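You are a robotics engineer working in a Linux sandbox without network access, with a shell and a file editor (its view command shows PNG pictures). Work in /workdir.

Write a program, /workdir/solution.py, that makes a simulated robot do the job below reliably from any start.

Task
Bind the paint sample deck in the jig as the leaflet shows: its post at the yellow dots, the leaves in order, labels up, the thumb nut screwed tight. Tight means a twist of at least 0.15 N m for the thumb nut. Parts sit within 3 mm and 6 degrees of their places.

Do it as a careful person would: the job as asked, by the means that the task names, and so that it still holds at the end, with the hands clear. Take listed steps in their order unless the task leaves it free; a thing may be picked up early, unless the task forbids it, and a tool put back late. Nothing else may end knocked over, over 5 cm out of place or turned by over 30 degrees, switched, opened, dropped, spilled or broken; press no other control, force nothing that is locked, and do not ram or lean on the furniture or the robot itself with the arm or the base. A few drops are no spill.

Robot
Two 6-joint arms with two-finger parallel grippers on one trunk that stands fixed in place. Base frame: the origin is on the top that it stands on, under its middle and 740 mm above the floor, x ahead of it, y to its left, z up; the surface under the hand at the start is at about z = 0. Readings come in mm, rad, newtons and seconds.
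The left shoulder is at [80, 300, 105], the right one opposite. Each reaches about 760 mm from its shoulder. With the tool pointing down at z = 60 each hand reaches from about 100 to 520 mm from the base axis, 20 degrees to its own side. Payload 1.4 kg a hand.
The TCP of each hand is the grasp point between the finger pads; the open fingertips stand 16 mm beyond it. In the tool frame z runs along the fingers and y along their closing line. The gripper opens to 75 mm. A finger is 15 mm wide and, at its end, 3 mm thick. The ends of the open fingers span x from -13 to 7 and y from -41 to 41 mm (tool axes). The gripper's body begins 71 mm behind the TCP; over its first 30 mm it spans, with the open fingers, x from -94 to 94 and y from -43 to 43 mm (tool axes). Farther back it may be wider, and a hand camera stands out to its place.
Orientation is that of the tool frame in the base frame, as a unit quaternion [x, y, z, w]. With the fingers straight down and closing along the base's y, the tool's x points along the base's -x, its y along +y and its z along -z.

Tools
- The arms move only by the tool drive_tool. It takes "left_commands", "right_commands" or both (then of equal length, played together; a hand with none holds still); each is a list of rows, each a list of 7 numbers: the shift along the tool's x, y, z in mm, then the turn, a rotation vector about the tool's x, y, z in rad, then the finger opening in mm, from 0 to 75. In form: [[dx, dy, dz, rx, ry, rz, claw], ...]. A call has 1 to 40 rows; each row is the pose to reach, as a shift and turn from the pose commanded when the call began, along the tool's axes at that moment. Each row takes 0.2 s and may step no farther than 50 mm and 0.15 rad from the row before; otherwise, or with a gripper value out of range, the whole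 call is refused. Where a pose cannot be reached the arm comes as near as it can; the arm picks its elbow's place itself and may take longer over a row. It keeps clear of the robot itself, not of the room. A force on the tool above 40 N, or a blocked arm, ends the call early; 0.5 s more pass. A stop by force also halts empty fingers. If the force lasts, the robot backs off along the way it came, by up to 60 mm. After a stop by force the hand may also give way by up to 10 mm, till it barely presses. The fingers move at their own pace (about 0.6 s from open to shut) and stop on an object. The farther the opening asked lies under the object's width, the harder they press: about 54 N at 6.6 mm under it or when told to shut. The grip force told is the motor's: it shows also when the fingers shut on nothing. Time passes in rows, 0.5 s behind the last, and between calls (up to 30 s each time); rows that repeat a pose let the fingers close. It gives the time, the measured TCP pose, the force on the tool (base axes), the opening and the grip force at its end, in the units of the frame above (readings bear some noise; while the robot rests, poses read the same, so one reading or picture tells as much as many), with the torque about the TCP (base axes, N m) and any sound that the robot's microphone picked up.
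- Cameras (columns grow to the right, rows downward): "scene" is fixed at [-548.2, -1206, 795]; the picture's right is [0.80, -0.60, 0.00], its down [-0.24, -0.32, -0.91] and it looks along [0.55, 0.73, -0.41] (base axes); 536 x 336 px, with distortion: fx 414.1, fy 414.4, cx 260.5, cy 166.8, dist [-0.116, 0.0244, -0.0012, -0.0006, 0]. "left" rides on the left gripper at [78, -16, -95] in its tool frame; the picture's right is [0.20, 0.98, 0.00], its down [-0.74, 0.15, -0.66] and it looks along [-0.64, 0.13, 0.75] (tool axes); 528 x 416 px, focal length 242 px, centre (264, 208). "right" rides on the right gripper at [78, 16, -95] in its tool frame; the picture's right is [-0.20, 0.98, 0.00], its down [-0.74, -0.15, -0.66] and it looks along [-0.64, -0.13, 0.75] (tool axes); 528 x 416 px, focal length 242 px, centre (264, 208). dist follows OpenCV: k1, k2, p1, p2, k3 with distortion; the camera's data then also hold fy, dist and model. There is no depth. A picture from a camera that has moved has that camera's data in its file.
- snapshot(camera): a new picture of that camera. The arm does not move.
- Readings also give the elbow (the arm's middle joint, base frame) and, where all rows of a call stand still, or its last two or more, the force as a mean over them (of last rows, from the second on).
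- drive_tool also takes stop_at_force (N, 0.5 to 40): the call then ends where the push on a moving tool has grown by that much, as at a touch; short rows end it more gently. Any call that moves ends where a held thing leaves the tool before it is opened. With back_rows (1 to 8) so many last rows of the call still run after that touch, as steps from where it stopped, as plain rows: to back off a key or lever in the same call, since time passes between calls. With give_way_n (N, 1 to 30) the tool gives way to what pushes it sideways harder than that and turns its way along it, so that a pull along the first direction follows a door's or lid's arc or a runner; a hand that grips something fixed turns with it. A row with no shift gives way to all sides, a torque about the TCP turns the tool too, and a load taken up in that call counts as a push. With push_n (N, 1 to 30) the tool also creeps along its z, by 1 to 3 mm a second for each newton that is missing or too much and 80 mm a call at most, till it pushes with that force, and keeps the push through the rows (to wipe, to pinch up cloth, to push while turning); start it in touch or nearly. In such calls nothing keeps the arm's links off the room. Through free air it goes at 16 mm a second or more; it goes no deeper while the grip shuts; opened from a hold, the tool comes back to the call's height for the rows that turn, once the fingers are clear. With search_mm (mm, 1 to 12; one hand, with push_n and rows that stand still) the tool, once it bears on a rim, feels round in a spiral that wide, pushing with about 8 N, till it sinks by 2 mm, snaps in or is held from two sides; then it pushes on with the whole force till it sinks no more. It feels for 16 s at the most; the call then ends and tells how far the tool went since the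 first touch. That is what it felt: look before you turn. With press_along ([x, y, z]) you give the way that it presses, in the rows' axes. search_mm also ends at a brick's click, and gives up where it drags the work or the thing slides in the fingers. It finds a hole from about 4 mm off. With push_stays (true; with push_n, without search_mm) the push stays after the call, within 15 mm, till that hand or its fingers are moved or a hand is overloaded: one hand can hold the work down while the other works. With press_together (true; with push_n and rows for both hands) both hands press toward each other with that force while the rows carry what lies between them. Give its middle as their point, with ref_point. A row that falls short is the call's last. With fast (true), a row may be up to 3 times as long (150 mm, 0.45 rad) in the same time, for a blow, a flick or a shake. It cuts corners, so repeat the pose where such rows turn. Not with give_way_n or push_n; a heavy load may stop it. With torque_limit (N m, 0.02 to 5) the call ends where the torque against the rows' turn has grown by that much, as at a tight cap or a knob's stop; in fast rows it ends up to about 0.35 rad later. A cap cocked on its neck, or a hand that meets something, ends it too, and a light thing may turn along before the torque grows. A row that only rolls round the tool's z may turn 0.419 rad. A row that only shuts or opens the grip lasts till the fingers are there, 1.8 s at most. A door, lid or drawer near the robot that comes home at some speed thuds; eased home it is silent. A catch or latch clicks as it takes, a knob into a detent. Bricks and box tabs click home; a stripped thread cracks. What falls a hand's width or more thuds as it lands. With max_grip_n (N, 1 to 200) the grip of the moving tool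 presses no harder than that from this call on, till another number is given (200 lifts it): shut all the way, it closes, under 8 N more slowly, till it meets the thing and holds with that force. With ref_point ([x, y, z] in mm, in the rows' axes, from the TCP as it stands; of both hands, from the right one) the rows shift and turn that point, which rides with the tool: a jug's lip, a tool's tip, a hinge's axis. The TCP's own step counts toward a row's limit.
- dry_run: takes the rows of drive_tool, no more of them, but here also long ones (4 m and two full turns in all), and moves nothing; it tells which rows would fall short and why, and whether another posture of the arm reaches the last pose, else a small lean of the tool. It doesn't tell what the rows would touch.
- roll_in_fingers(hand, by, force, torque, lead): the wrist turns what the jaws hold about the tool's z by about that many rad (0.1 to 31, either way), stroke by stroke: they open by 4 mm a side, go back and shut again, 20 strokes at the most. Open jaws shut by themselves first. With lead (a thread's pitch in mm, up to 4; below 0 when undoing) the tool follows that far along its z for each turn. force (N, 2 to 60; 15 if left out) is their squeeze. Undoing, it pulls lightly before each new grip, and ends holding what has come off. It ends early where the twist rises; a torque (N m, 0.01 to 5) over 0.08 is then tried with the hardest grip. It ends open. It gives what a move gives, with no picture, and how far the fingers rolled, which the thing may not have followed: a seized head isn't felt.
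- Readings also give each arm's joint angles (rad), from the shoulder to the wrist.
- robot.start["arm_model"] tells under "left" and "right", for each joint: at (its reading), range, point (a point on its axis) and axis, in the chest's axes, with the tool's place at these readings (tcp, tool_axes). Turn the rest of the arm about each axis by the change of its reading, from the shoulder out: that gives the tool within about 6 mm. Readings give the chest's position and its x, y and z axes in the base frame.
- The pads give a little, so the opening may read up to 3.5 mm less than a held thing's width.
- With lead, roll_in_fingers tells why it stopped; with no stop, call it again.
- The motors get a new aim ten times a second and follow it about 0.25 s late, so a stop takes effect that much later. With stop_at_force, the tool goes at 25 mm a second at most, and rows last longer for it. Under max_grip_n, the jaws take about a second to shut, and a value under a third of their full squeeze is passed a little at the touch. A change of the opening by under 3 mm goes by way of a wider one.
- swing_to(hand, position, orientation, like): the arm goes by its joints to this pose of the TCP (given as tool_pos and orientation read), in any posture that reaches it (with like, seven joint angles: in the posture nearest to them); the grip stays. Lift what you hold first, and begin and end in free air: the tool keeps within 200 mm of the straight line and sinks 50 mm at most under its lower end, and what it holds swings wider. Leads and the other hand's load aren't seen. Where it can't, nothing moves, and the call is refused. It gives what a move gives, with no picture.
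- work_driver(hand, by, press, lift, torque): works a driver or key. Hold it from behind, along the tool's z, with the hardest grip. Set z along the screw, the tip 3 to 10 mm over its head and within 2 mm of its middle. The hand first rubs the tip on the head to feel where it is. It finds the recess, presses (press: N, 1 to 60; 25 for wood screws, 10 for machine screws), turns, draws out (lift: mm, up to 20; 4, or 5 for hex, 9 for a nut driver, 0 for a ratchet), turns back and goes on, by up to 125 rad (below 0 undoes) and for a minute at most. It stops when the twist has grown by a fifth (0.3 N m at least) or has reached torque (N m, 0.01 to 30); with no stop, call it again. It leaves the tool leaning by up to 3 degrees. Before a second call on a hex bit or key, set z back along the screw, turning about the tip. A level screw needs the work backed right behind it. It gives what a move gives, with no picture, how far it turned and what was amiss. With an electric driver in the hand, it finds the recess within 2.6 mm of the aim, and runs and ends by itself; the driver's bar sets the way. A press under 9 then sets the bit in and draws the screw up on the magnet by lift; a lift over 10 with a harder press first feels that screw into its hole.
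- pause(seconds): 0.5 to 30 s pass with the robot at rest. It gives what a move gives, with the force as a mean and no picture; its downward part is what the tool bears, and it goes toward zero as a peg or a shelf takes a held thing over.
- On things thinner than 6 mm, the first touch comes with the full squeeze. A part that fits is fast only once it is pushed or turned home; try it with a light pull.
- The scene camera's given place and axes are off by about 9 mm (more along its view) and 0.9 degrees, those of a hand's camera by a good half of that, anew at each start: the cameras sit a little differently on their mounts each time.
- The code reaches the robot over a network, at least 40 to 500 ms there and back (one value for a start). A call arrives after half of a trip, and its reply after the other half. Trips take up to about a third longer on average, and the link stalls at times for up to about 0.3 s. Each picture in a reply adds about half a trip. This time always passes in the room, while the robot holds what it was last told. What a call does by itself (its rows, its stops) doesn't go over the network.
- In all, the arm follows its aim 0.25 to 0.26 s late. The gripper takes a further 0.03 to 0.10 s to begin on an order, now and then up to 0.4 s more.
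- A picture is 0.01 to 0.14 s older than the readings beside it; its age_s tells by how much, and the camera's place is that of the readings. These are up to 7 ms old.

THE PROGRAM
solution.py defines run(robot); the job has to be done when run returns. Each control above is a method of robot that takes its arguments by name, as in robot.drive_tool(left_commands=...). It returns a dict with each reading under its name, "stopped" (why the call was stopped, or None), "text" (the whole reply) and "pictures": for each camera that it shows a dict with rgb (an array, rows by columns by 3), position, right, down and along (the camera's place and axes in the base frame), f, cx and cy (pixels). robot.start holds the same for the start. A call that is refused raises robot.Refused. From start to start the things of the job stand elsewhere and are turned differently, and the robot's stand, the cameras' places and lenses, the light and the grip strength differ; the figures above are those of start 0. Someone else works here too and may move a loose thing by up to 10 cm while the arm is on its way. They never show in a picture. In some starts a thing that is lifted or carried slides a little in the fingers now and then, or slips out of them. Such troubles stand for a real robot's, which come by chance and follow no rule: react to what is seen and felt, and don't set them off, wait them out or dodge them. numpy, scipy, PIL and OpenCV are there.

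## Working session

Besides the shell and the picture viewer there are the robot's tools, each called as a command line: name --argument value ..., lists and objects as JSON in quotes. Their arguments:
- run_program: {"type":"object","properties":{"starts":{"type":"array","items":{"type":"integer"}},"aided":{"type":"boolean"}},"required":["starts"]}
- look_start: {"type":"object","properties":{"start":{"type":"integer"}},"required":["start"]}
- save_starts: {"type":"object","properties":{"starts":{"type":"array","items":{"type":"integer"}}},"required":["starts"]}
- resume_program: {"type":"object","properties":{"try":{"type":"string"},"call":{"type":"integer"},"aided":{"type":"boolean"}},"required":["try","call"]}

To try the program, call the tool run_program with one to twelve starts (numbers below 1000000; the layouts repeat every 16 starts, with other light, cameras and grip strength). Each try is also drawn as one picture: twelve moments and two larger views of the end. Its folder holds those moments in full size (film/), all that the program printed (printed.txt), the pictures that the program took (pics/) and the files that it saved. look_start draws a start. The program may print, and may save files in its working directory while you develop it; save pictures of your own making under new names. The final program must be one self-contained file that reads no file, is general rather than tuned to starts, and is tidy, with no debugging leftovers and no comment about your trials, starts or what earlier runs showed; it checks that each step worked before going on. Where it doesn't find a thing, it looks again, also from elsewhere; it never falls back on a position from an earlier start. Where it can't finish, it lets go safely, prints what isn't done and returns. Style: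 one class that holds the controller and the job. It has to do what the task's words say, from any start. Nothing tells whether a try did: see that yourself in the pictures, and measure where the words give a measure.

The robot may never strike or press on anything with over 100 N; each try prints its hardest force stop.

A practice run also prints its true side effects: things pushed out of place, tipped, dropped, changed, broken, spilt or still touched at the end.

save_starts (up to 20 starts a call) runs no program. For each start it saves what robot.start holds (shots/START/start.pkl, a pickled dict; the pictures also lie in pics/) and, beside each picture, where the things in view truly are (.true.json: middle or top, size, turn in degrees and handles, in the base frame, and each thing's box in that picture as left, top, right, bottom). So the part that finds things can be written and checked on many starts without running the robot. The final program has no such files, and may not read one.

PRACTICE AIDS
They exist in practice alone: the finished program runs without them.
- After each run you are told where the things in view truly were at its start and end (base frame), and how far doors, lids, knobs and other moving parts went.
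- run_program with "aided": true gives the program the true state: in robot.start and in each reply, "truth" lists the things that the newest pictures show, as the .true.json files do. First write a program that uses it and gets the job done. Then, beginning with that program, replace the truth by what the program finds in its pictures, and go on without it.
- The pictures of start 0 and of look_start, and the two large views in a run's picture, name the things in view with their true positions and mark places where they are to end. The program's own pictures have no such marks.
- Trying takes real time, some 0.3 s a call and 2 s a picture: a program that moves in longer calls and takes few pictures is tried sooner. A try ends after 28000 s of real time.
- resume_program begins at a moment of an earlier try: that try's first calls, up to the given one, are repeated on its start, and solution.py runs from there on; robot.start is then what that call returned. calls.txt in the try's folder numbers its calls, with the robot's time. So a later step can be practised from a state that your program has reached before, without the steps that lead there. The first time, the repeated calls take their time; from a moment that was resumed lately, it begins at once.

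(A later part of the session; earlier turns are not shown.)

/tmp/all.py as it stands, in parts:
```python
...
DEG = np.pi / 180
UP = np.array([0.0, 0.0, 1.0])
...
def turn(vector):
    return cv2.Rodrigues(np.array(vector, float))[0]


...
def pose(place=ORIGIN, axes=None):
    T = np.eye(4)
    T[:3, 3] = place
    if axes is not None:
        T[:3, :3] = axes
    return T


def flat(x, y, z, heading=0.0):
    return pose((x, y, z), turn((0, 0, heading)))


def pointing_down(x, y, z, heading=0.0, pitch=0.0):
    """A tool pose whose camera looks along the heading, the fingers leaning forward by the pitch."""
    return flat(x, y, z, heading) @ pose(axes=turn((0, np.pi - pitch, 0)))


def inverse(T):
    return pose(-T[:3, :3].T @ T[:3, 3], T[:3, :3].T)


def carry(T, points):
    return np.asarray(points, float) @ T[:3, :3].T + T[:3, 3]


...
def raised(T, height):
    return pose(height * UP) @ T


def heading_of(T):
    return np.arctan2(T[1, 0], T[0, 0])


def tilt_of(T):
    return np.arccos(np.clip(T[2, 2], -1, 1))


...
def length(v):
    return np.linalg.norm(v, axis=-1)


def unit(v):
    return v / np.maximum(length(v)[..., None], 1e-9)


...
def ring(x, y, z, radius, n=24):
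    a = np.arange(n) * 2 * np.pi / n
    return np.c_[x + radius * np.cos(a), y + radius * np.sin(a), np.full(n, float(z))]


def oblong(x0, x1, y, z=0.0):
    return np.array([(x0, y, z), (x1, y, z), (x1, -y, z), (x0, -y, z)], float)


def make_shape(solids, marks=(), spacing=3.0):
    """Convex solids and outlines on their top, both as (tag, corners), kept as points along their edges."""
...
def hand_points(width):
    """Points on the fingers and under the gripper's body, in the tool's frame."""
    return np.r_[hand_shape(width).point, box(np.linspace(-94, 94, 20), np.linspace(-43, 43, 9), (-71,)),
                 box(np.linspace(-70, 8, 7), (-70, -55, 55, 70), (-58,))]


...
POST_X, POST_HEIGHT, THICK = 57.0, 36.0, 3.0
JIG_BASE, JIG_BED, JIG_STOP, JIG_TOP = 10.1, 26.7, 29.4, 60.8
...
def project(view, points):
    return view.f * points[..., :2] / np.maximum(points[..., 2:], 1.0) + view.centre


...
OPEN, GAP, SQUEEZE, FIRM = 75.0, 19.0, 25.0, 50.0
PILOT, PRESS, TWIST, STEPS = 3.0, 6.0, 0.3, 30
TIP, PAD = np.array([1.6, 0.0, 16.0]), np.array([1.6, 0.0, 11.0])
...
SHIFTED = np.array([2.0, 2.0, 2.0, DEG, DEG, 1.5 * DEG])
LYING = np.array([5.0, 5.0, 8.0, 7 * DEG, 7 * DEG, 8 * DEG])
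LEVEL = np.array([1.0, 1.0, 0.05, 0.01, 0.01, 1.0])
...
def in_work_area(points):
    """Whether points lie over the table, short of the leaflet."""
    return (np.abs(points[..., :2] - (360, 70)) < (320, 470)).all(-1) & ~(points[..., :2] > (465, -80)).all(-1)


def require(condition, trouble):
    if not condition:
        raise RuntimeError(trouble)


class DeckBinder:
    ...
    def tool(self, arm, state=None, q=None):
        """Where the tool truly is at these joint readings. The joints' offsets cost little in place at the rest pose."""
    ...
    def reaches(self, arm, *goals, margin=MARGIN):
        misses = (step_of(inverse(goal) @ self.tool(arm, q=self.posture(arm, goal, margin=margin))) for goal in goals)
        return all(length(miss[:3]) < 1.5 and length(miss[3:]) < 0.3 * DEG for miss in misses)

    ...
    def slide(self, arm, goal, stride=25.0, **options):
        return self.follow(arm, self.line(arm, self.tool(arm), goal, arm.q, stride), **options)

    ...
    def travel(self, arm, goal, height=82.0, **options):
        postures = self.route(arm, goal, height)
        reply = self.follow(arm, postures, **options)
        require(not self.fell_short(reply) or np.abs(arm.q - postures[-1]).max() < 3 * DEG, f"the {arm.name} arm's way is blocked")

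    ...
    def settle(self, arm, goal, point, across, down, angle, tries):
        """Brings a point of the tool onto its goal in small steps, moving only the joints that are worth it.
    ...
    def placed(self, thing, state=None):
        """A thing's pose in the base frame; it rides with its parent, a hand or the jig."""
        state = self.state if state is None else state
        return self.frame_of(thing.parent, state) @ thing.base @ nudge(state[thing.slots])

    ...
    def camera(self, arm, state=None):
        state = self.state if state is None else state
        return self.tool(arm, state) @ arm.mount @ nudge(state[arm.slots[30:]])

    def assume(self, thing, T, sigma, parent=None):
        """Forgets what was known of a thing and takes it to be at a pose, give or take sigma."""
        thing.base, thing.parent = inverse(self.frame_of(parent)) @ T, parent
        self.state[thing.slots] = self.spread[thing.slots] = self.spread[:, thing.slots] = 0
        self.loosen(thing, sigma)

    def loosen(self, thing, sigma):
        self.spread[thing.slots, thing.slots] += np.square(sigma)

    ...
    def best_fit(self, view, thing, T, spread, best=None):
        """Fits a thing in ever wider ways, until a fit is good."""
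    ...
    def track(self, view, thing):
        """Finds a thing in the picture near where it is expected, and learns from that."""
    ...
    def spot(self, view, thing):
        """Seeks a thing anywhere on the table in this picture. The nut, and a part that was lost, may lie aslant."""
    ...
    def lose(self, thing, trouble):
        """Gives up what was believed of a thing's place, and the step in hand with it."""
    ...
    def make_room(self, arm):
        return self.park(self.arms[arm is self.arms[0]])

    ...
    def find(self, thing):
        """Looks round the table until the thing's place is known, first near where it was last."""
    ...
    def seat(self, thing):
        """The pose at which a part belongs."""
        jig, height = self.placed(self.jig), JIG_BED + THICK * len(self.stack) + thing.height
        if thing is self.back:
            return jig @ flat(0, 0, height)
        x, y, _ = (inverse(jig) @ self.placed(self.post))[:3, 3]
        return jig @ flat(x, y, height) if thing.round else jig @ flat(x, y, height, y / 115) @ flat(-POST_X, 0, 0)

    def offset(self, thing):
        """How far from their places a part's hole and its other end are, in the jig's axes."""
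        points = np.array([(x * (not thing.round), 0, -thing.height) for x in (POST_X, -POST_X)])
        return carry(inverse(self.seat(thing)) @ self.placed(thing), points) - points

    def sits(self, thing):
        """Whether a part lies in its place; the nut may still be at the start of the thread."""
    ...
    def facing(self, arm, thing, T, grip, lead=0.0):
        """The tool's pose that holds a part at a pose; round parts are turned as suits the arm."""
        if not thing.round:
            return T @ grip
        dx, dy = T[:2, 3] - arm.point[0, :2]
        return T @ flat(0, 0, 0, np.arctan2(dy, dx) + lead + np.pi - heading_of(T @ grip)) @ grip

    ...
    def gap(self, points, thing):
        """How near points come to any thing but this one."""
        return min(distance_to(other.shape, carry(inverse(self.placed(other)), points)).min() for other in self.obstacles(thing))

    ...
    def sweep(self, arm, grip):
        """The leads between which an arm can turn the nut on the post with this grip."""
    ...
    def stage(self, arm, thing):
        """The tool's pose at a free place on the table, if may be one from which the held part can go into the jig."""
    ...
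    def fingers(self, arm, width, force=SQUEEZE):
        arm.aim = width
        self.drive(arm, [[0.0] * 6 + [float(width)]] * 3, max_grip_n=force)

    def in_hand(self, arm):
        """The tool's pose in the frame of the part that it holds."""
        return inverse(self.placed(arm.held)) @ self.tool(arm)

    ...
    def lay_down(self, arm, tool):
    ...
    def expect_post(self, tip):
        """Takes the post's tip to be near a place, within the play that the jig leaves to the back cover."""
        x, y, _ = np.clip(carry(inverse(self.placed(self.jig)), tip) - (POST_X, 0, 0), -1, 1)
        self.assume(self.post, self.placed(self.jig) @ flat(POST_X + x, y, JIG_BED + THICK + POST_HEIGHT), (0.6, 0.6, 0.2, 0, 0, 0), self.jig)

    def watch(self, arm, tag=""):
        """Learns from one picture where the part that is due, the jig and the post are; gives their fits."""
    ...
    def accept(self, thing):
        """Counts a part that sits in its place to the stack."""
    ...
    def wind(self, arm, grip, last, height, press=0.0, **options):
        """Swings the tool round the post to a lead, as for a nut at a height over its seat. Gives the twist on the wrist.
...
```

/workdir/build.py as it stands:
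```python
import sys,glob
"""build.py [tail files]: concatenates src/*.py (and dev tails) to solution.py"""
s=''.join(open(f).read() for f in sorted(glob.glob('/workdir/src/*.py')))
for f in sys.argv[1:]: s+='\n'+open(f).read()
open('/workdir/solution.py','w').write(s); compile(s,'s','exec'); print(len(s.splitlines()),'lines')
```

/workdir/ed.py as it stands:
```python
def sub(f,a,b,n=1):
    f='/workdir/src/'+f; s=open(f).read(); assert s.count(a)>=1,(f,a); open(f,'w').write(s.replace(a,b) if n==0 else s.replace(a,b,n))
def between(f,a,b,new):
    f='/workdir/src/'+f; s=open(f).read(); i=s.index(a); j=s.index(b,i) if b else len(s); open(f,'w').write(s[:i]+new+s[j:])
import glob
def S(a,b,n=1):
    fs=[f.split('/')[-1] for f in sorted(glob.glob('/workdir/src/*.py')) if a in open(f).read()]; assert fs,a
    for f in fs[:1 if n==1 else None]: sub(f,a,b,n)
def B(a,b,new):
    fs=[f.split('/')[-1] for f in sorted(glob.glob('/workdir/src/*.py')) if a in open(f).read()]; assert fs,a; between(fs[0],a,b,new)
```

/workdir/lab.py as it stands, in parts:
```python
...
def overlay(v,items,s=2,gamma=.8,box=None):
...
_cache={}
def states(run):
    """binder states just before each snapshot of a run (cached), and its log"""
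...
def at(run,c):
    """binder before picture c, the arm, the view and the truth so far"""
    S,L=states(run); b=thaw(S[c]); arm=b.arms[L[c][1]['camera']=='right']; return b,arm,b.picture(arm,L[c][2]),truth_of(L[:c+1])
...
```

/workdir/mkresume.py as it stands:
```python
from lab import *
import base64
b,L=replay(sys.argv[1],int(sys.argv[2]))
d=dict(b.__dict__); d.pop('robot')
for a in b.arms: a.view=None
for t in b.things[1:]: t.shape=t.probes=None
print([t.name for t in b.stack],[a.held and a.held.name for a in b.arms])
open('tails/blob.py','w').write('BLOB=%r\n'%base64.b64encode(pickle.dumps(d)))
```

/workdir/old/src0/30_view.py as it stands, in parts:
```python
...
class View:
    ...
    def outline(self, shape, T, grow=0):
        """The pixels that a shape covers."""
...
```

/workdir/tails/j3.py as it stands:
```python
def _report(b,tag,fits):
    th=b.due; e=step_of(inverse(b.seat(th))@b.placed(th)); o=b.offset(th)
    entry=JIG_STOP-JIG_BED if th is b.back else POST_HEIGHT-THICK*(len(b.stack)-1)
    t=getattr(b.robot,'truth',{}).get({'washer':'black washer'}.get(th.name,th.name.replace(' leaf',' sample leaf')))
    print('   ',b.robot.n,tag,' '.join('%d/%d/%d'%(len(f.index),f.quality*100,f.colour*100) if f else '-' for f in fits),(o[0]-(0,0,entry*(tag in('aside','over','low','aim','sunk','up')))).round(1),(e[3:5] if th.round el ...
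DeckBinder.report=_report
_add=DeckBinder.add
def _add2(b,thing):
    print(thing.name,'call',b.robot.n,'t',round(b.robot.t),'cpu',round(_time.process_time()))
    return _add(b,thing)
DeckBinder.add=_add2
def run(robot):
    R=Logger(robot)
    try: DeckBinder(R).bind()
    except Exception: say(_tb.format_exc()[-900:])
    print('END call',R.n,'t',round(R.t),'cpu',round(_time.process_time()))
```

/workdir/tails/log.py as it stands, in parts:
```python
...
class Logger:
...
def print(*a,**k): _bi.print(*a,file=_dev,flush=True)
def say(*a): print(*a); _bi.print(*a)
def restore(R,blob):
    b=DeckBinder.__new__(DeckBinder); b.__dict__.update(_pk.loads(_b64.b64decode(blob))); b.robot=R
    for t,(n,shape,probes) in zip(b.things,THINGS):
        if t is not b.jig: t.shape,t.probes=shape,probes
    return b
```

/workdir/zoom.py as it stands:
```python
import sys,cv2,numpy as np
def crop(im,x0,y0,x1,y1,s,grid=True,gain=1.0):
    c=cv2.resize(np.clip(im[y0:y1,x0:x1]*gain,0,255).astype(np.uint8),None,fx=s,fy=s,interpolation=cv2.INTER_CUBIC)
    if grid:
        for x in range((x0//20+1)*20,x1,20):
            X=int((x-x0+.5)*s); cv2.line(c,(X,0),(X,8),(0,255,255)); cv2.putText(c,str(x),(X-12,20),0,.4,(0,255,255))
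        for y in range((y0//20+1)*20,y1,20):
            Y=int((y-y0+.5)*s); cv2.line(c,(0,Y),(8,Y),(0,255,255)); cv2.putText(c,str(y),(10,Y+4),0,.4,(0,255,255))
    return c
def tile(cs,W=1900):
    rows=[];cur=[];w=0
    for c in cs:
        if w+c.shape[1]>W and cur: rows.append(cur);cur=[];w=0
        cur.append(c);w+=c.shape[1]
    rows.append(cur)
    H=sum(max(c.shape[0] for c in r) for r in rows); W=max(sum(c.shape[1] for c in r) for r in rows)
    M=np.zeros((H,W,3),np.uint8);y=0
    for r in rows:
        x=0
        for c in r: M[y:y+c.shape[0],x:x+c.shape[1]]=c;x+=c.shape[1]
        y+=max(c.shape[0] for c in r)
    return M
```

View /workdir/v/a.png

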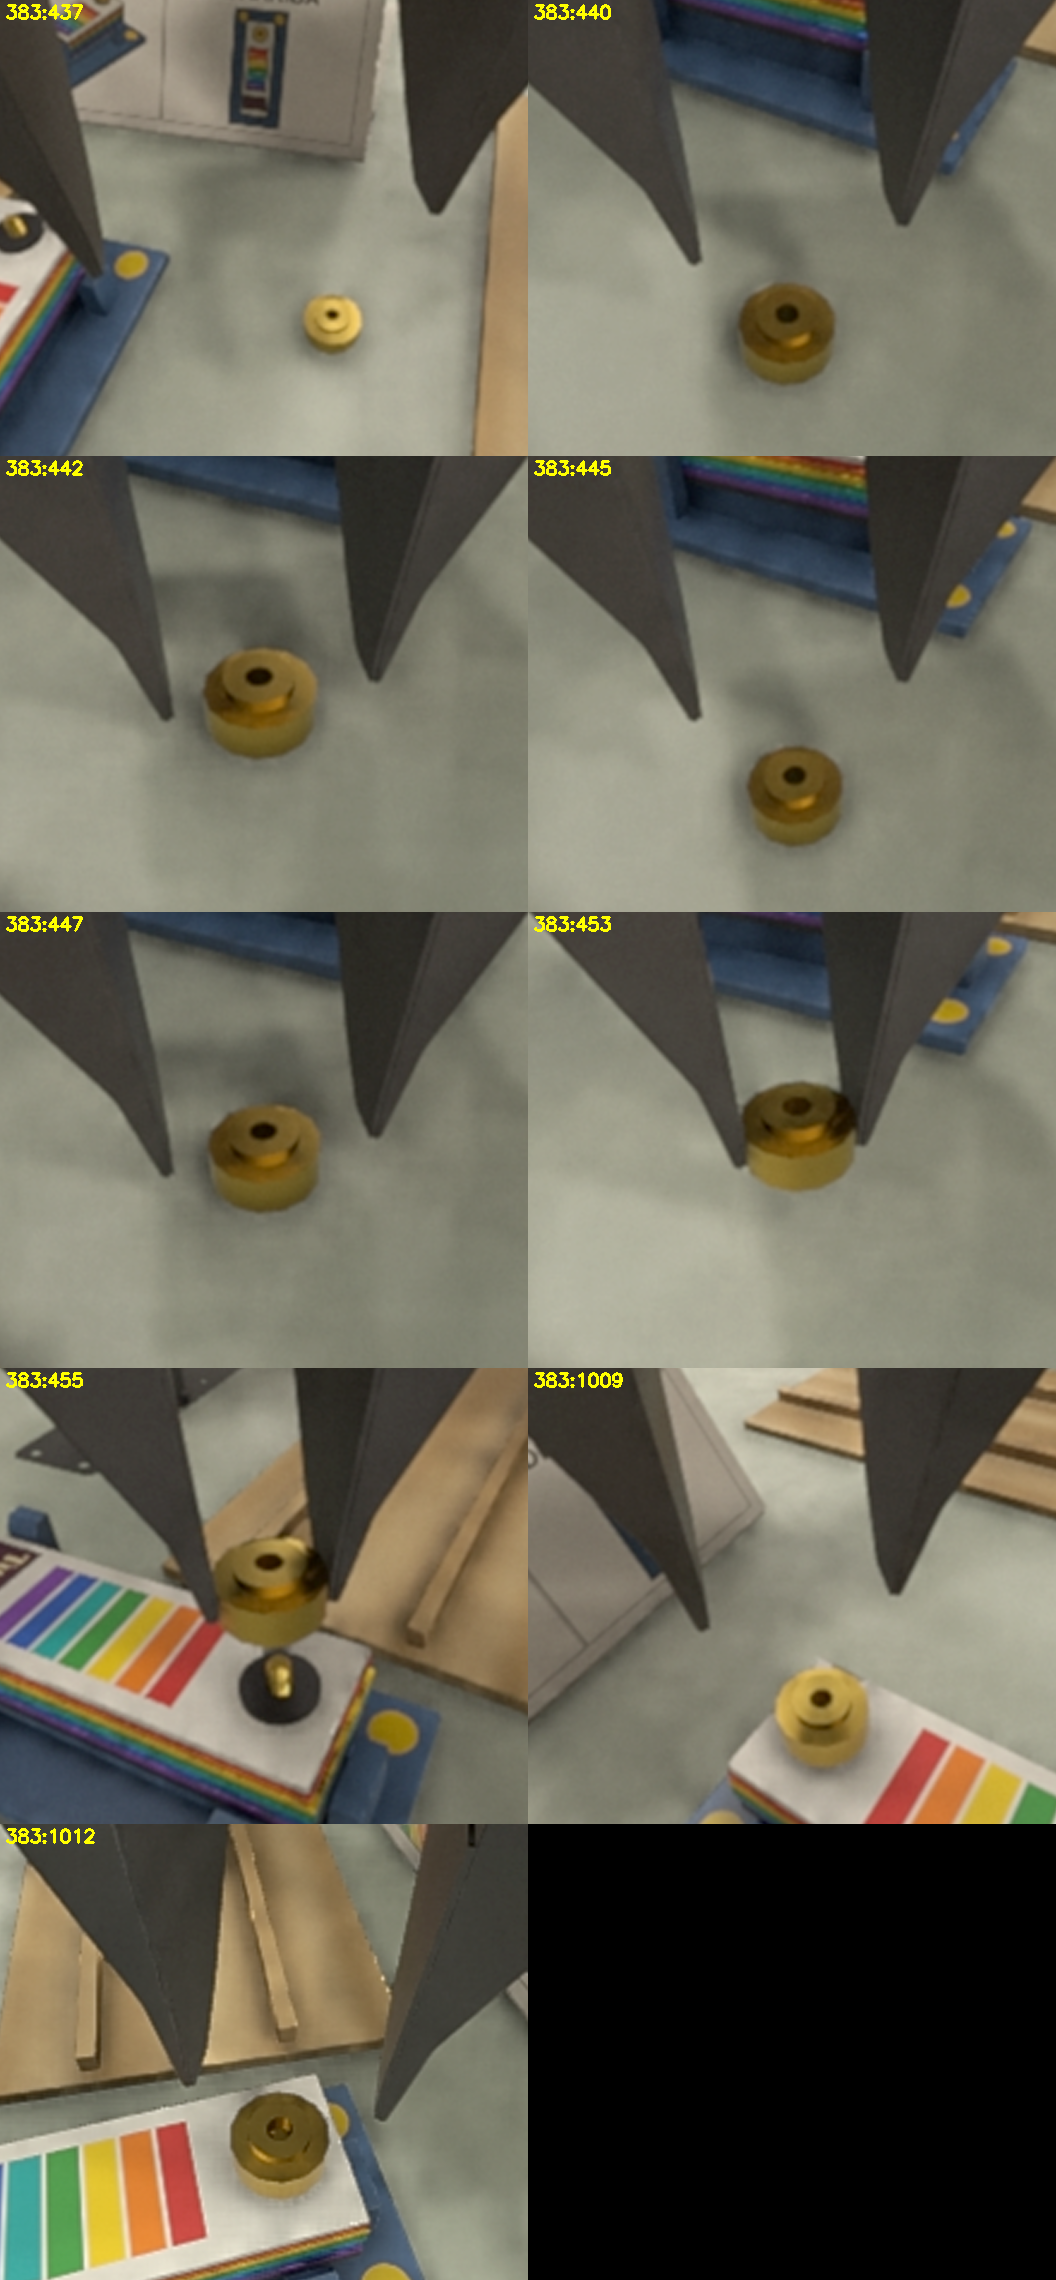

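```bash
cd /workdir; cp -r src old/src_032; cat > e50.py <<'E'
from ed import *
S('''    for tag, outline in marks:
        edges += [(tag, p, q, UP, UP, False) for p, q in zip(outline, np.roll(outline, -1, 0))]''','''    for tag, outline in marks:
        face = -UP if outline[0, 2] < 0 else UP
        edges += [(tag, p, q, face, face, False) for p, q in zip(outline, np.roll(outline, -1, 0))]''')
S('Convex solids and outlines on their top, both','Convex solids and outlines on their level faces, both')
E
python3 e50.py; cat > t46.py <<'E'
from lab import *
FL=pose(-5*UP,turn((np.pi,0,0)))@pose(5*UP)
def nut(r,h,tag='rim'): return make_shape([("rim", np.r_[ring(0, 0, 0, 12.85, 32), ring(0, 0, -10, 12.85, 32)]),
                  (tag, np.r_[ring(0, 0, -9, r), ring(0, 0, -10-h, r)])], [("hole", ring(0, 0, z, 3.0, 16)) for z in (0,-10-h)])
ims=[]
for c in (440,442,445,447,455,457):
    b,arm,v,tr=at('032_start383',c); T=inverse(b.camera(arm))@b.placed(b.nut); sp=np.diag(np.square(3*SHIFTED)); out=[]
    up=b.best_fit(v,b.nut,T,sp)
    for r,h in ((6.5,3),(7,3),(7.5,3),(8,3),(7.5,2.5),(7.5,3.5)):
        b.nut.shape=nut(r,h); f=b.best_fit(v,b.nut,up.pose@FL,sp); out.append(f and round(f.quality,2))
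        if (r,h)==(7.5,3): 
            u=527-project(v,f.pose[:3,3])[0],415-project(v,f.pose[:3,3])[1]; ims.append(cv2.resize(overlay(v,[(b.nut.shape,f.pose,f)],6,box=(u[0]-35,u[1]-45,u[0]+35,u[1]+25)),(420,420)))
    print(c,round(up.quality,2),*out)
cv2.imwrite('v/a.png',np.vstack([np.hstack(ims[:3]),np.hstack(ims[3:])]))
E
STOP=460 timeout 570 python3 t46.py
```

```text
440 0.76 0.69 0.72 0.79 0.8 0.79 0.78
442 0.66 0.65 0.65 0.74 0.79 0.79 0.71
445 0.78 0.7 0.72 0.82 0.86 0.84 0.81
447 0.72 0.67 0.7 0.79 0.77 0.77 0.77
455 0.63 0.62 0.67 0.78 0.83 0.83 0.77
457 0.57 0.6 0.62 0.75 0.86 0.78 0.73
```

View /workdir/v/a.png

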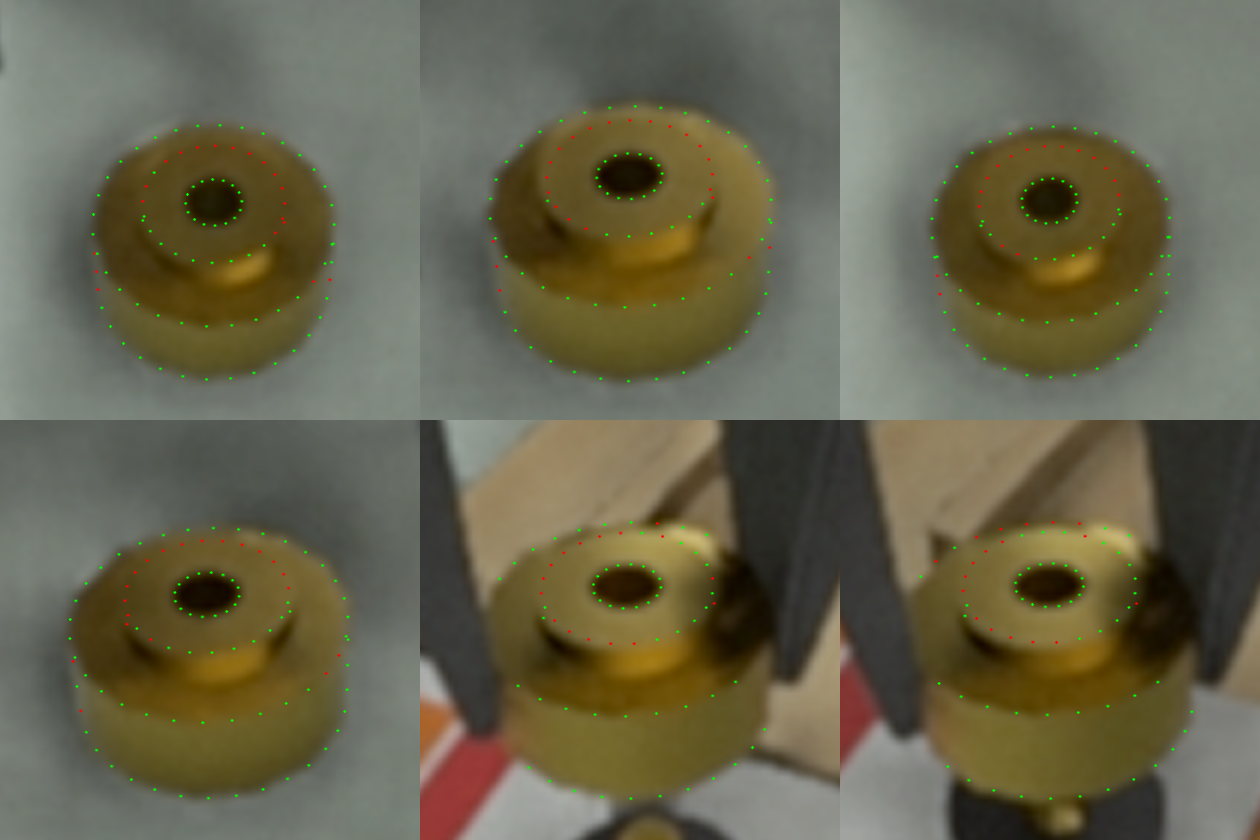

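```bash
cd /workdir; cat > e51.py <<'E'
from ed import *
S('''                  ("", np.r_[ring(0, 0, -10, 6), ring(0, 0, -13, 6)])], [("hole", ring(0, 0, 0, 3.0, 16))])''',
'''                  ("", np.r_[ring(0, 0, -10, 8), ring(0, 0, -13, 8)])], [("hole", ring(0, 0, z, 3.0, 16)) for z in (0, -13)])''')
S('''def wrap(angle):''','''def toppled(axis, angle):
    """A turn of the nut about its middle."""
    return pose(-5 * UP, turn(angle * np.asarray(axis))) @ pose(5 * UP)


def at_rest(T):
    """The pose turned so that it lies upright, on its side or upside down, whichever is nearest."""
    quarters = round(tilt_of(T) / (90 * DEG) - 0.15)
    return pose(T[:3, 3], turn(unit(np.cross(T[:3, 2], UP)) * (tilt_of(T) - quarters * 90 * DEG)) @ T[:3, :3])


def wrap(angle):''')
S('''        aslant = thing.round * min(1.0, tilt_of(inverse(to_camera) @ fit.pose) / (16 * DEG)) ** 2
''','''        aslant = thing.round * min(1.0, abs(np.sin(2 * tilt_of(inverse(to_camera) @ fit.pose))) / 0.55) ** 2
''')
S('''            variants += [pose(-5 * UP, turn(axis)) @ pose(5 * UP) for axis in ring(0, 0, 0, 35 * DEG, 6)]
''','''            variants += [toppled(axis, 35 * DEG) for axis in ring(0, 0, 0, 1, 6)]
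        if thing is self.nut and lost:
            variants += [toppled(axis, 90 * DEG) for axis in ring(0, 0, 0, 1, 10)] + [toppled((1, 0, 0), np.pi)]
''')
S('''            if unit(fit.pose[:3, 3]) @ fit.pose[:3, 2] < -0.35 and in_work_area(T[:3, 3]) and -15 < T[2, 3] < 90 and tilt_of(T) < 60 * DEG:
''','''            face_up = unit(fit.pose[:3, 3]) @ fit.pose[:3, 2] < -0.35 and tilt_of(T) < 58 * DEG
            if (face_up or (thing is self.nut and lost)) and in_work_area(T[:3, 3]) and -25 < T[2, 3] < 90:
''')
S('''                self.assume(thing, flat(*T[:2, 3], height, heading_of(T)), sigma * (3, 3, 1 + 2 * lost, lean, lean, 1))
''','''                self.assume(thing, raised(at_rest(T), height - T[2, 3]), sigma * (3, 3, 1 + 2 * lost, lean, lean, 1))
''')
S('''        if fit and fit.quality > (0.6 if thing in (self.back, self.washer) else 0.85) - 0.05 * thing.tries:
            return True
''','''        turned = fit and thing is self.nut and self.best_fit(view, thing, fit.pose @ toppled((1, 0, 0), np.pi), np.diag(SHIFTED ** 2))
        least = (0.6 if thing in (self.back, self.washer) else 0.85) - 0.05 * thing.tries
        if fit and fit.quality > max(least, turned.quality - 0.03 if turned else 0):
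            return True
''')
S('''        self.assume(thing, flat(*T[:3, 3], heading_of(T)), LYING / 2)''','''        self.assume(thing, at_rest(T), LYING / 2)''')
S('''        rises, steepest = (0, 2.7)[:1 + awkward], 80 if awkward and thing is self.nut else 35
        if thing.round:
            holds = [(0, (-6 if thing is self.nut else 0.5) + rise, heading, rise / 2) for rise in rises for heading in range(0, 360, 20)]
''','''        rises, steepest = (0, 2.7)[:1 + awkward], 170 if awkward and thing is self.nut else 35
        if thing.round:
            holds = [(0, (-6 if thing is self.nut else 0.5) + rise, heading + np.arctan2(T[2, 1], T[2, 0]) / DEG, rise / 2)
                     for rise in rises for heading in range(0, 360, 20)]
''')
S('''            pitch = np.arctan2(-grip[2, 0], -grip[2, 2]) - 10 * DEG
            grip = grip @ pose(PAD, turn((0, 0.5 * pitch, 0))) @ pose(-PAD)
''','''            pitch = np.arctan2(-grip[2, 0], -grip[2, 2])
            grip = grip @ pose(PAD, turn((0, pitch - np.clip(pitch / 2 + 5 * DEG, -42 * DEG, 42 * DEG), 0))) @ pose(-PAD)
''')
S('''        if thing.round:  # it rights itself when it's put down a little aslant''','''        if thing.round:  # it rights itself when it's put down aslant; a nut that was upside down first comes to lie on its side''')
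S('''            if (np.abs(points[:, :2] - (265, -10)) < (140, 112)).all() and self.gap(points + 3 * UP, thing) > 8 and self.reaches(
                    arm, tool, raised(tool, 20), margin=3 * DEG):
''','''            if (np.abs(points[:, :2] - (265, -10)) < (140, 112)).all() and self.gap(np.r_[points + 3 * UP, carry(tool, hand)], thing) > 8 \\
                    and self.reaches(arm, tool, raised(tool, 20), margin=3 * DEG):
''')
S('''        grip, ahead, free = self.in_hand(arm), heading_of(self.placed(self.jig)), []
''','''        grip, ahead, hand, free = self.in_hand(arm), heading_of(self.placed(self.jig)), hand_points(arm.span + GAP), []
''')
E
python3 e51.py; cat > t47.py <<'E'
from lab import *
import lab
FL=toppled((1,0,0),np.pi)
for run,cs in (('032_start383',(425,430,432,437,440,442,445,447,453,455,457)),('032_start368',range(300,345)),('032_start378',range(288,336))):
  S,L=states(run)
  for c in cs:
    if c not in S: continue
    b,arm,v,tr=at(run,c)
    if b.nut.base is None:
        print(run,c,'spot',b.spot(v,b.nut),b.nut.base is not None and (b.placed(b.nut)[:3,3],tilt_of(b.placed(b.nut))/DEG)); continue
    fit=b.track(v,b.nut)
    if not fit: print(run,c,None); continue
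    t=b.best_fit(v,b.nut,fit.pose@FL,np.diag(SHIFTED**2)); s=''
    if not arm.held:
        b.nut.last=b.placed(b.nut)[:3,3]; t0=time.time(); ok=b.spot(v,b.nut); s=(ok,ok and (b.placed(b.nut)[:3,3].round(),round(tilt_of(b.placed(b.nut))/DEG)),round(time.time()-t0,1))
    print(run,c,'held' if arm.held else '',round(fit.quality,2),t and round(t.quality,2),s,tr['thumb nut']['centre'])
  lab._cache.clear()
E
timeout 570 python3 t47.py
```

```text
032_start383 432 held 0.78 0.71  [156.0, -284.0, 36.0]
032_start383 437 spot True (array([310.71, -61.61,  -3.02]), np.float64(177.57710082891725))
032_start383 440  0.76 0.96 (True, (array([308., -62.,   0.]), 180), 1.0) [309.0, -63.0, 7.0]
032_start383 442  0.71 0.93 (True, (array([308., -62.,  -0.]), 179), 1.0) [309.0, -63.0, 7.0]
032_start383 445  0.76 0.97 (True, (array([308., -62.,  -1.]), 180), 1.0) [309.0, -63.0, 7.0]
032_start383 447  0.72 0.94 (True, (array([308., -62.,  -0.]), 179), 1.0) [309.0, -63.0, 7.0]
032_start383 453 held 0.66 0.98  [311.0, -61.0, 34.0]
032_start383 455 held 0.62 0.98  [285.0, 70.0, 91.0]
032_start383 457 held 0.57 0.96  [286.0, 71.0, 77.0]
032_start368 300 None
032_start368 303  0.97 0.75 (True, (array([ 238., -223.,   22.]), 1), 1.0) [239.0, -223.0, 15.0]
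032_start368 305  0.99 0.71 (True, (array([ 239., -223.,   22.]), 0), 1.1) [239.0, -223.0, 15.0]
032_start368 311 held 1.0 0.68  [237.0, -224.0, 43.0]
032_start368 313 held 0.8 None  [388.0, 47.0, 91.0]
032_start368 315 held 0.82 None  [386.0, 48.0, 75.0]
032_start368 317 held 0.82 None  [385.0, 48.0, 76.0]
032_start368 319 held 0.82 None  [385.0, 47.0, 72.0]
032_start368 321 held 0.82 0.52  [385.0, 48.0, 76.0]
032_start368 330 held 0.84 0.52  [386.0, 51.0, 72.0]
032_start368 339 held 0.82 0.52  [387.0, 51.0, 74.0]
032_start368 341 held 0.89 0.55  [386.0, 50.0, 69.0]
032_start378 288 None
032_start378 291  1.0 1.0 (True, (array([ 219., -311.,   15.]), 8), 1.1) [220.0, -308.0, 8.0]
032_start378 293  1.0 1.0 (True, (array([ 219., -312.,   17.]), 16), 1.1) [220.0, -308.0, 8.0]
032_start378 301 held 1.0 1.0  [221.0, -311.0, 35.0]
032_start378 308  0.78 0.66 (True, (array([267., -37.,  12.]), 0), 1.0) [266.0, -37.0, 7.0]
032_start378 310  0.86 0.65 (True, (array([267., -37.,  13.]), 1), 1.0) [266.0, -37.0, 7.0]
032_start378 315 held 0.88 None  [264.0, -40.0, 33.0]
032_start378 317 held 0.93 0.54  [386.0, 48.0, 94.0]
032_start378 319 held 0.93 0.57  [385.0, 48.0, 77.0]
032_start378 322 held 0.9 0.54  [385.0, 48.0, 78.0]
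032_start378 324 held 0.95 0.57  [384.0, 46.0, 72.0]
032_start378 326 held 0.95 0.56  [383.0, 46.0, 75.0]
032_start378 330 held 0.9 0.51  [387.0, 50.0, 76.0]
032_start378 332 held 0.95 0.56  [387.0, 50.0, 69.0]
```

```bash
cd /workdir; cat > e52.py <<'E'
from ed import *
S('''        aslant = thing.round * min(1.0, abs(np.sin(2 * tilt_of(inverse(to_camera) @ fit.pose))) / 0.55) ** 2
''','''        tilt = tilt_of(inverse(to_camera) @ fit.pose)
        aslant = thing.round * (min(1.0, abs(np.sin(2 * tilt)) / 0.55) ** 2 + 0.1 * tilt)
''')
S('''            return length((off[0] - 3 * UP) / (3.5, 3.5, 6)) < 1 and tilt_of(self.placed(thing)) < 12 * DEG
''','''            return length(off[0, :2]) < 8 and -3 < off[0, 2] < 8.7 and tilt_of(self.placed(thing)) < 14 * DEG
''')
S('''            self.watch(arm, "up")
        raise RuntimeError(f"the {thing.name} won't go over the post")''','''            self.watch(arm, "up")
        self.lay_down(arm, self.stage(arm, thing))
        raise RuntimeError(f"the {thing.name} won't go over the post")''')
S('''    def wind(self, arm, grip, last, height, press=0.0, **options):''','''    def wind(self, arm, grip, last, height, press=0.0, stride=8 * DEG, **options):''')
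S('''int(abs(last - first) / (8 * DEG)) + 2)[1:]:''','''int(abs(last - first) / stride) + 2)[1:]:''')
S("self.back, self.washer, self.nut = self.parts[0], self.parts[-2], self.parts[-1]","self.back, *_, self.front, self.washer, self.nut = self.parts")
B('''    def tighten(self):''','''    # ------------------------------------------------------------ the job''','''    def inspect(self, arm):
        """Looks how high the nut stands over its seat and over the washer, and how far a corner of the deck is lifted."""
        self.loosen(self.nut, 0.5 * SHIFTED)
        if not self.watch(arm, "stroke")[0] or not self.sits(self.nut):
            self.lose(self.nut, "isn't on the post")
        level = self.placed(self.jig) @ flat(0, 0, JIG_BED + THICK * (len(self.stack) - 1))
        self.assume(self.front, raised(level, 0.4), SHIFTED * (0.5, 0.5, 1, 3, 1, 1), self.jig)
        self.track(arm.view, self.front)
        gap = (inverse(self.placed(self.front)) @ self.placed(self.nut))[2, 3] - self.nut.height - THICK
        lift = carry(inverse(level) @ self.placed(self.front), oblong(-75, 75, 23))[:, 2].max()
        return max(self.offset(self.nut)[0, 2], 0.0), gap, lift

    def clasp(self, arm, force):
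        self.fingers(arm, 0, force)
        require(abs(arm.width - self.nut.width + 2) < 3.5, "the thumb nut didn't come between the fingers")

    def tighten(self):
        """Turns the nut down stroke by stroke, until it lies on the washer and withstands the twist.

        A deck that is clamped while it's rocked wedges between the guides; then the nut is undone a little.
        """
        nut, opening = self.nut, self.nut.width + GAP - 4
        grips = [pointing_down(0, 0, -10, 0, pitch * DEG) @ pose(-TIP * UP) for pitch in (0, 3, 6, 10, 15, 20, 25, 30)]
        (first, last), arm, grip = max(((self.sweep(arm, grip), arm, grip) for grip in grips for arm in self.arms),
                                       key=lambda option: option[0][0] - option[0][1] + tilt_of(option[2]))
        print("  tighten", arm.name, first / DEG, last / DEG, round(180 - tilt_of(grip) / DEG))  # DEV
        require(first - last > 30 * DEG, "the thumb nut can't be turned where it is")

        def goal(height):
            return self.facing(arm, nut, raised(self.seat(nut), height), grip, first)

        self.make_room(arm)
        self.travel(arm, goal(28), width=opening)
        self.loosen(self.jig, SHIFTED * LEVEL)
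        if not self.watch(arm, "above")[1]:
            self.lose(self.jig, "isn't where it was")
        self.expect_post(carry(self.placed(self.jig), (POST_X, SIDE[0], 0)))  # the twist drives the post to this side
        self.slide(arm, goal(max(self.offset(nut)[0, 2], 0.0)), 4)
        idle, lifts, tight, undone = [], [], False, 0
        for _ in range(25 + int(7 * 2 * np.pi / (first - last))):
            height, gap, lift = self.inspect(arm)
            lifts.append(lift)
            wedged = gap < 3.5 and lift > min(np.median(lifts), 1.2) + 1.2
            print("      gap", round(gap, 1), "lift", round(lift, 1))  # DEV
            if tight and not wedged:
                self.slide(arm, raised(self.tool(arm), 45), 8)
                return self.accept(nut)
            self.settle(arm, goal(height), TIP * UP, 1.2, 2.0, 2 * DEG, 3)
            if wedged and (tight or undone < 3):
                print("  UNDO")  # DEV
                self.wind(arm, grip, last, height)
                self.clasp(arm, FIRM)
                self.wind(arm, grip, first, height, PRESS)
                self.fingers(arm, opening)
                tight, undone = False, undone + 1
                continue
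            self.clasp(arm, FIRM if gap < 3.5 else SQUEEZE)
            twist = -self.wind(arm, grip, first - 10 * DEG, height, PRESS) - max(idle, default=0.15) if gap < 3.5 else 0.0
            print("      width", arm.width, "twist", round(twist, 2), "idle", np.round(idle[-1:], 2))  # DEV
            tight = twist >= 0.8 * TWIST
            if not tight:
                end, stride = (max(last, first - 100 * DEG), 4 * DEG) if gap < 1.8 else (last, 8 * DEG)
                self.wind(arm, grip, end, height, PRESS, stride, torque_limit=float(np.clip(TWIST - twist, 0.15, TWIST)))
            self.fingers(arm, opening)
            idle.append(abs(self.wind(arm, grip, first, height)))
        raise RuntimeError("the thumb nut doesn't get tight")

''')
S("PILOT, PRESS, TWIST, STEPS = 3.0, 6.0, 0.3, 30","PILOT, PRESS, TWIST, STEPS = 3.0, 6.0, 0.3, 30\nSIDE = [-1.0]")
E
python3 e52.py; cat tails/n4.py | head -30; timeout 300 python3 mkresume.py 032_start378 420
```

```text
def run(robot):
    R=Logger(robot); b=restore(R,BLOB)
    try:
        arm=next(a for a in b.arms if a.held); nut=b.nut
        def rep(tag,look=True):
            r=R.last; v=b.picture(arm); f=b.track(v,b.jig); g=b.track(v,nut); t=R.truth['thumb nut']; j=R.truth['back cover']; jg=R.truth['binding jig']
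            print(R.n,tag,'h',round(heading_of(b.tool(arm))/DEG%360-180),'nut',g and (inverse(b.seat(nut))@b.placed(nut))[:3,3].round(1),'true',t['centre'],t['yaw'],j['centre'],j['yaw'],jg['centre'][:2],jg['yaw'],'F',r[arm.name+'_wrist_force'],'M',r[arm.name+'_wrist_torque'][2],r[arm.name+'_width'])
        def turn_to(a0,a1,z0,z1,**k):
            n=int(abs(a1-a0)/(8*DEG))+1; q=arm.q; ps=[]
            for s in np.linspace(0,1,n+1)[1:]:
                q=b.posture(arm,b.facing(arm,nut,b.seat(nut)@pose((0,0,z0+s*(z1-z0))),grip,a0+s*(a1-a0)),q,MARGIN/3); ps.append(q)
            return b.follow(arm,ps,touching=True,**k)
        def lead():
            T=b.tool(arm); dx,dy=b.seat(nut)[:2,3]-arm.point[0,:2]; return wrap(heading_of(T)-np.pi-np.arctan2(dy,dx))
        grip=pointing_down(0,0,-11,0,5*DEG)@pose(-TIP); z=0
        arm.held=None; b.fingers(arm,38); b.assume(nut,b.placed(nut),SHIFTED,b.jig)
        turn_to(lead(),90*DEG,z,z); rep('back')
        b.fingers(arm,0,50); arm.held=nut; b.assume(nut,b.placed(nut),SHIFTED*.5,arm); a=90*DEG
        for k in range(22):
            r=turn_to(a,a-6*DEG,z-2,z-2); a-=6*DEG; rep('step'); print('     ',[l for l in r['text'].split('\n') if not l.startswith(('left_','right_','chest','truth','time'))],r['left_gripper_force']) if k==0 or 'sound' in r['text'] else 0
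            if r['left_wrist_torque'][2]>1.3: break
    except Exception: say(_tb.format_exc()[-600:])
['back cover', 'purple leaf', 'blue leaf', 'teal leaf', 'green leaf', 'yellow leaf', 'orange leaf', 'red leaf', 'front cover', 'washer'] [None, None]
```

```bash
cd /workdir; cat > tails/m1.py <<'E'
def _state(R):
    t=R.truth; return ' | '.join('%s %s %d'%(k[:3],' '.join(str(int(v)) for v in t[k]['centre']),t[k]['yaw']) for k in ('back cover','front cover','thumb nut'))
def run(robot):
    global PRESS
    R=Logger(robot); b=restore(R,BLOB); b.front=b.parts[-3]; b.readings=robot.start; arm=b.arms[0]; extra=[0]
    w0=b.wind; e0=b.expect_post
    def wind(arm,grip,last,height,press=0.0,*a,**k):
        m=w0(arm,grip,last,height,press,*a,**k); print('        wind',round(last/DEG),press,'M',round(-m,2),'z',R.last['left_tool_pos'][2],_state(R)); return m
    def expect(tip):
        e0(tip); b.post.base=pose((0,extra[0],0))@b.post.base
    b.wind=wind; b.expect_post=expect; b.report=lambda *a:None
    grip=pointing_down(0,0,-10,0,0)@pose(-TIP*UP)
    for press,side in [(6,-1),(6,1),(6,2.5),(11,-1),(11,1),(11,2.5)]*3:
        PRESS=press; SIDE[0]=min(side,1); extra[0]=max(0,side-1); print('CYCLE',press,side,R.n)
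        try:
            b.find(b.jig); b.find(b.nut); b.tighten(); print('RESULT',press,side,_state(R)); b.stack.pop()
            extra[0]=0; b.expect_post(carry(b.placed(b.jig),(POST_X,0,0)))
            b.slide(arm,b.facing(arm,b.nut,raised(b.seat(b.nut),1),grip,110*DEG),4)
            w0(arm,grip,-60*DEG,1); b.clasp(arm,FIRM); w0(arm,grip,110*DEG,1,6); b.fingers(arm,41); print('   undone',_state(R))
        except Exception: say(_tb.format_exc()[-300:])
E
python3 build.py tails/log.py tails/j3.py tails/blob.py tails/m1.py
```

```text
1594 lines
```

resume_program --try "032_start378" --call 420 --aided true

```text
start 378: the program ran to its end; ended at 1591 s after 571 calls; force stops 0; side effects: none; picture: runs/033_start378/film.png
truly, at the start (base frame, mm): binding jig middle [330.0, 50.0, 31.0], turned -90.0 degrees; back cover middle [453.0, -213.0, 38.0], turned 180.0 degrees; purple sample leaf middle [339.0, 311.0, 20.0], turned -96.0 degrees; blue sample leaf middle [385.0, -213.0, 20.0], turned 180.0 degrees; teal sample leaf middle [353.0, 446.0, 20.0], turned -96.0 degrees; green sample leaf middle [325.0, 175.0, 20.0], turned -96.0 degrees; yellow sample leaf middle [521.0, -213.0, 20.0], turned 180.0 degrees; orange sample leaf middle [346.0, 378.0, 20.0], turned -96.0 degrees; red sample leaf middle [332.0, 243.0, 20.0], turned -96.0 degrees; front cover middle [317.0, -213.0, 20.0], turned 180.0 degrees; thumb nut middle [220.0, -308.0, 8.0], turned -68.0 degrees; leaf board middle [339.0, 311.0, 9.0], turned -96.0 degrees; cover board middle [385.0, -213.0, 12.0], turned 180.0 degrees; blue printed t-shirt middle [415.0, -437.0, 37.0], its own corners (two of the hem, then the upper outer ends) [[335.0, -445.0, 6.0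], [408.0, -429.0, 5.0], [461.0, -537.0, 5.0], [359.0, -367.0, 5.0]], the middle of its top edge [507.0, -461.0, 6.0], 20% lying open; shirt tub middle [420.0, -450.0, 45.0], turned -90.0 degrees; sample deck leaflet middle [570.0, 129.0, 133.0], turned -94.0 degrees
truly, at the end (base frame, mm): binding jig middle [333.0, -5.0, 31.0], turned -48.0 degrees; back cover middle [333.0, -4.0, 46.0], turned -48.0 degrees; purple sample leaf middle [334.0, -4.0, 32.0], turned -48.0 degrees; teal sample leaf middle [334.0, -4.0, 38.0], turned -48.0 degrees; green sample leaf middle [334.0, -4.0, 41.0], turned -48.0 degrees; yellow sample leaf middle [334.0, -4.0, 44.0], turned -48.0 degrees; orange sample leaf middle [333.0, -4.0, 47.0], turned -47.0 degrees; red sample leaf middle [334.0, -4.0, 50.0], turned -47.0 degrees; front cover middle [333.0, -3.0, 53.0], turned -46.0 degrees; black washer middle [376.0, 33.0, 56.0], turned -160.0 degrees; thumb nut middle [375.0, 35.0, 64.0], turned -155.0 degrees; sample deck leaflet middle [570.0, 129.0, 133.0], turned -94.0 degrees; cover board middle [384.0, -213.0, 12.0], turned 180.0 degrees; blue printed t-shirt middle [415.0, -437.0, 37.0], its own corners (two of the hem, then the upper outer ends) [[335.0, -445.0, 6.0], [408.0, -429.0, 5.0], [461.0, -537.0, 5.0], [359.0, -367.0, 5.0]], the middle of its top edge [507.0, -461.0, 6.0], 20% lying open; shirt tub middle [420.0, -450.0, 45.0], turned -90.0 degrees; leaf board middle [339.0, 311.0, 9.0], turned -96.0 degrees
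        ~~~~~~~~~~~~^^^^^
  File "solution.py", line 1411, in inspect
    self.lose(self.nut, "isn't on the post")
    ~~~~~~~~~^^^^^^^^^^^^^^^^^^^^^^^^^^^^^^^
  File "solution.py", line 947, in lose
    raise RuntimeError(f"the {thing.name} {trouble}")
RuntimeError: the thumb nut isn't on the post

                 ~~~~~~~~~^^
  File "solution.py", line 1442, in tighten
    self.lose(self.jig, "isn't where it was")
    ~~~~~~~~~^^^^^^^^^^^^^^^^^^^^^^^^^^^^^^^^
  File "solution.py", line 947, in lose
    raise RuntimeError(f"the {thing.name} {trouble}")
RuntimeError: the jig isn't where it was
```

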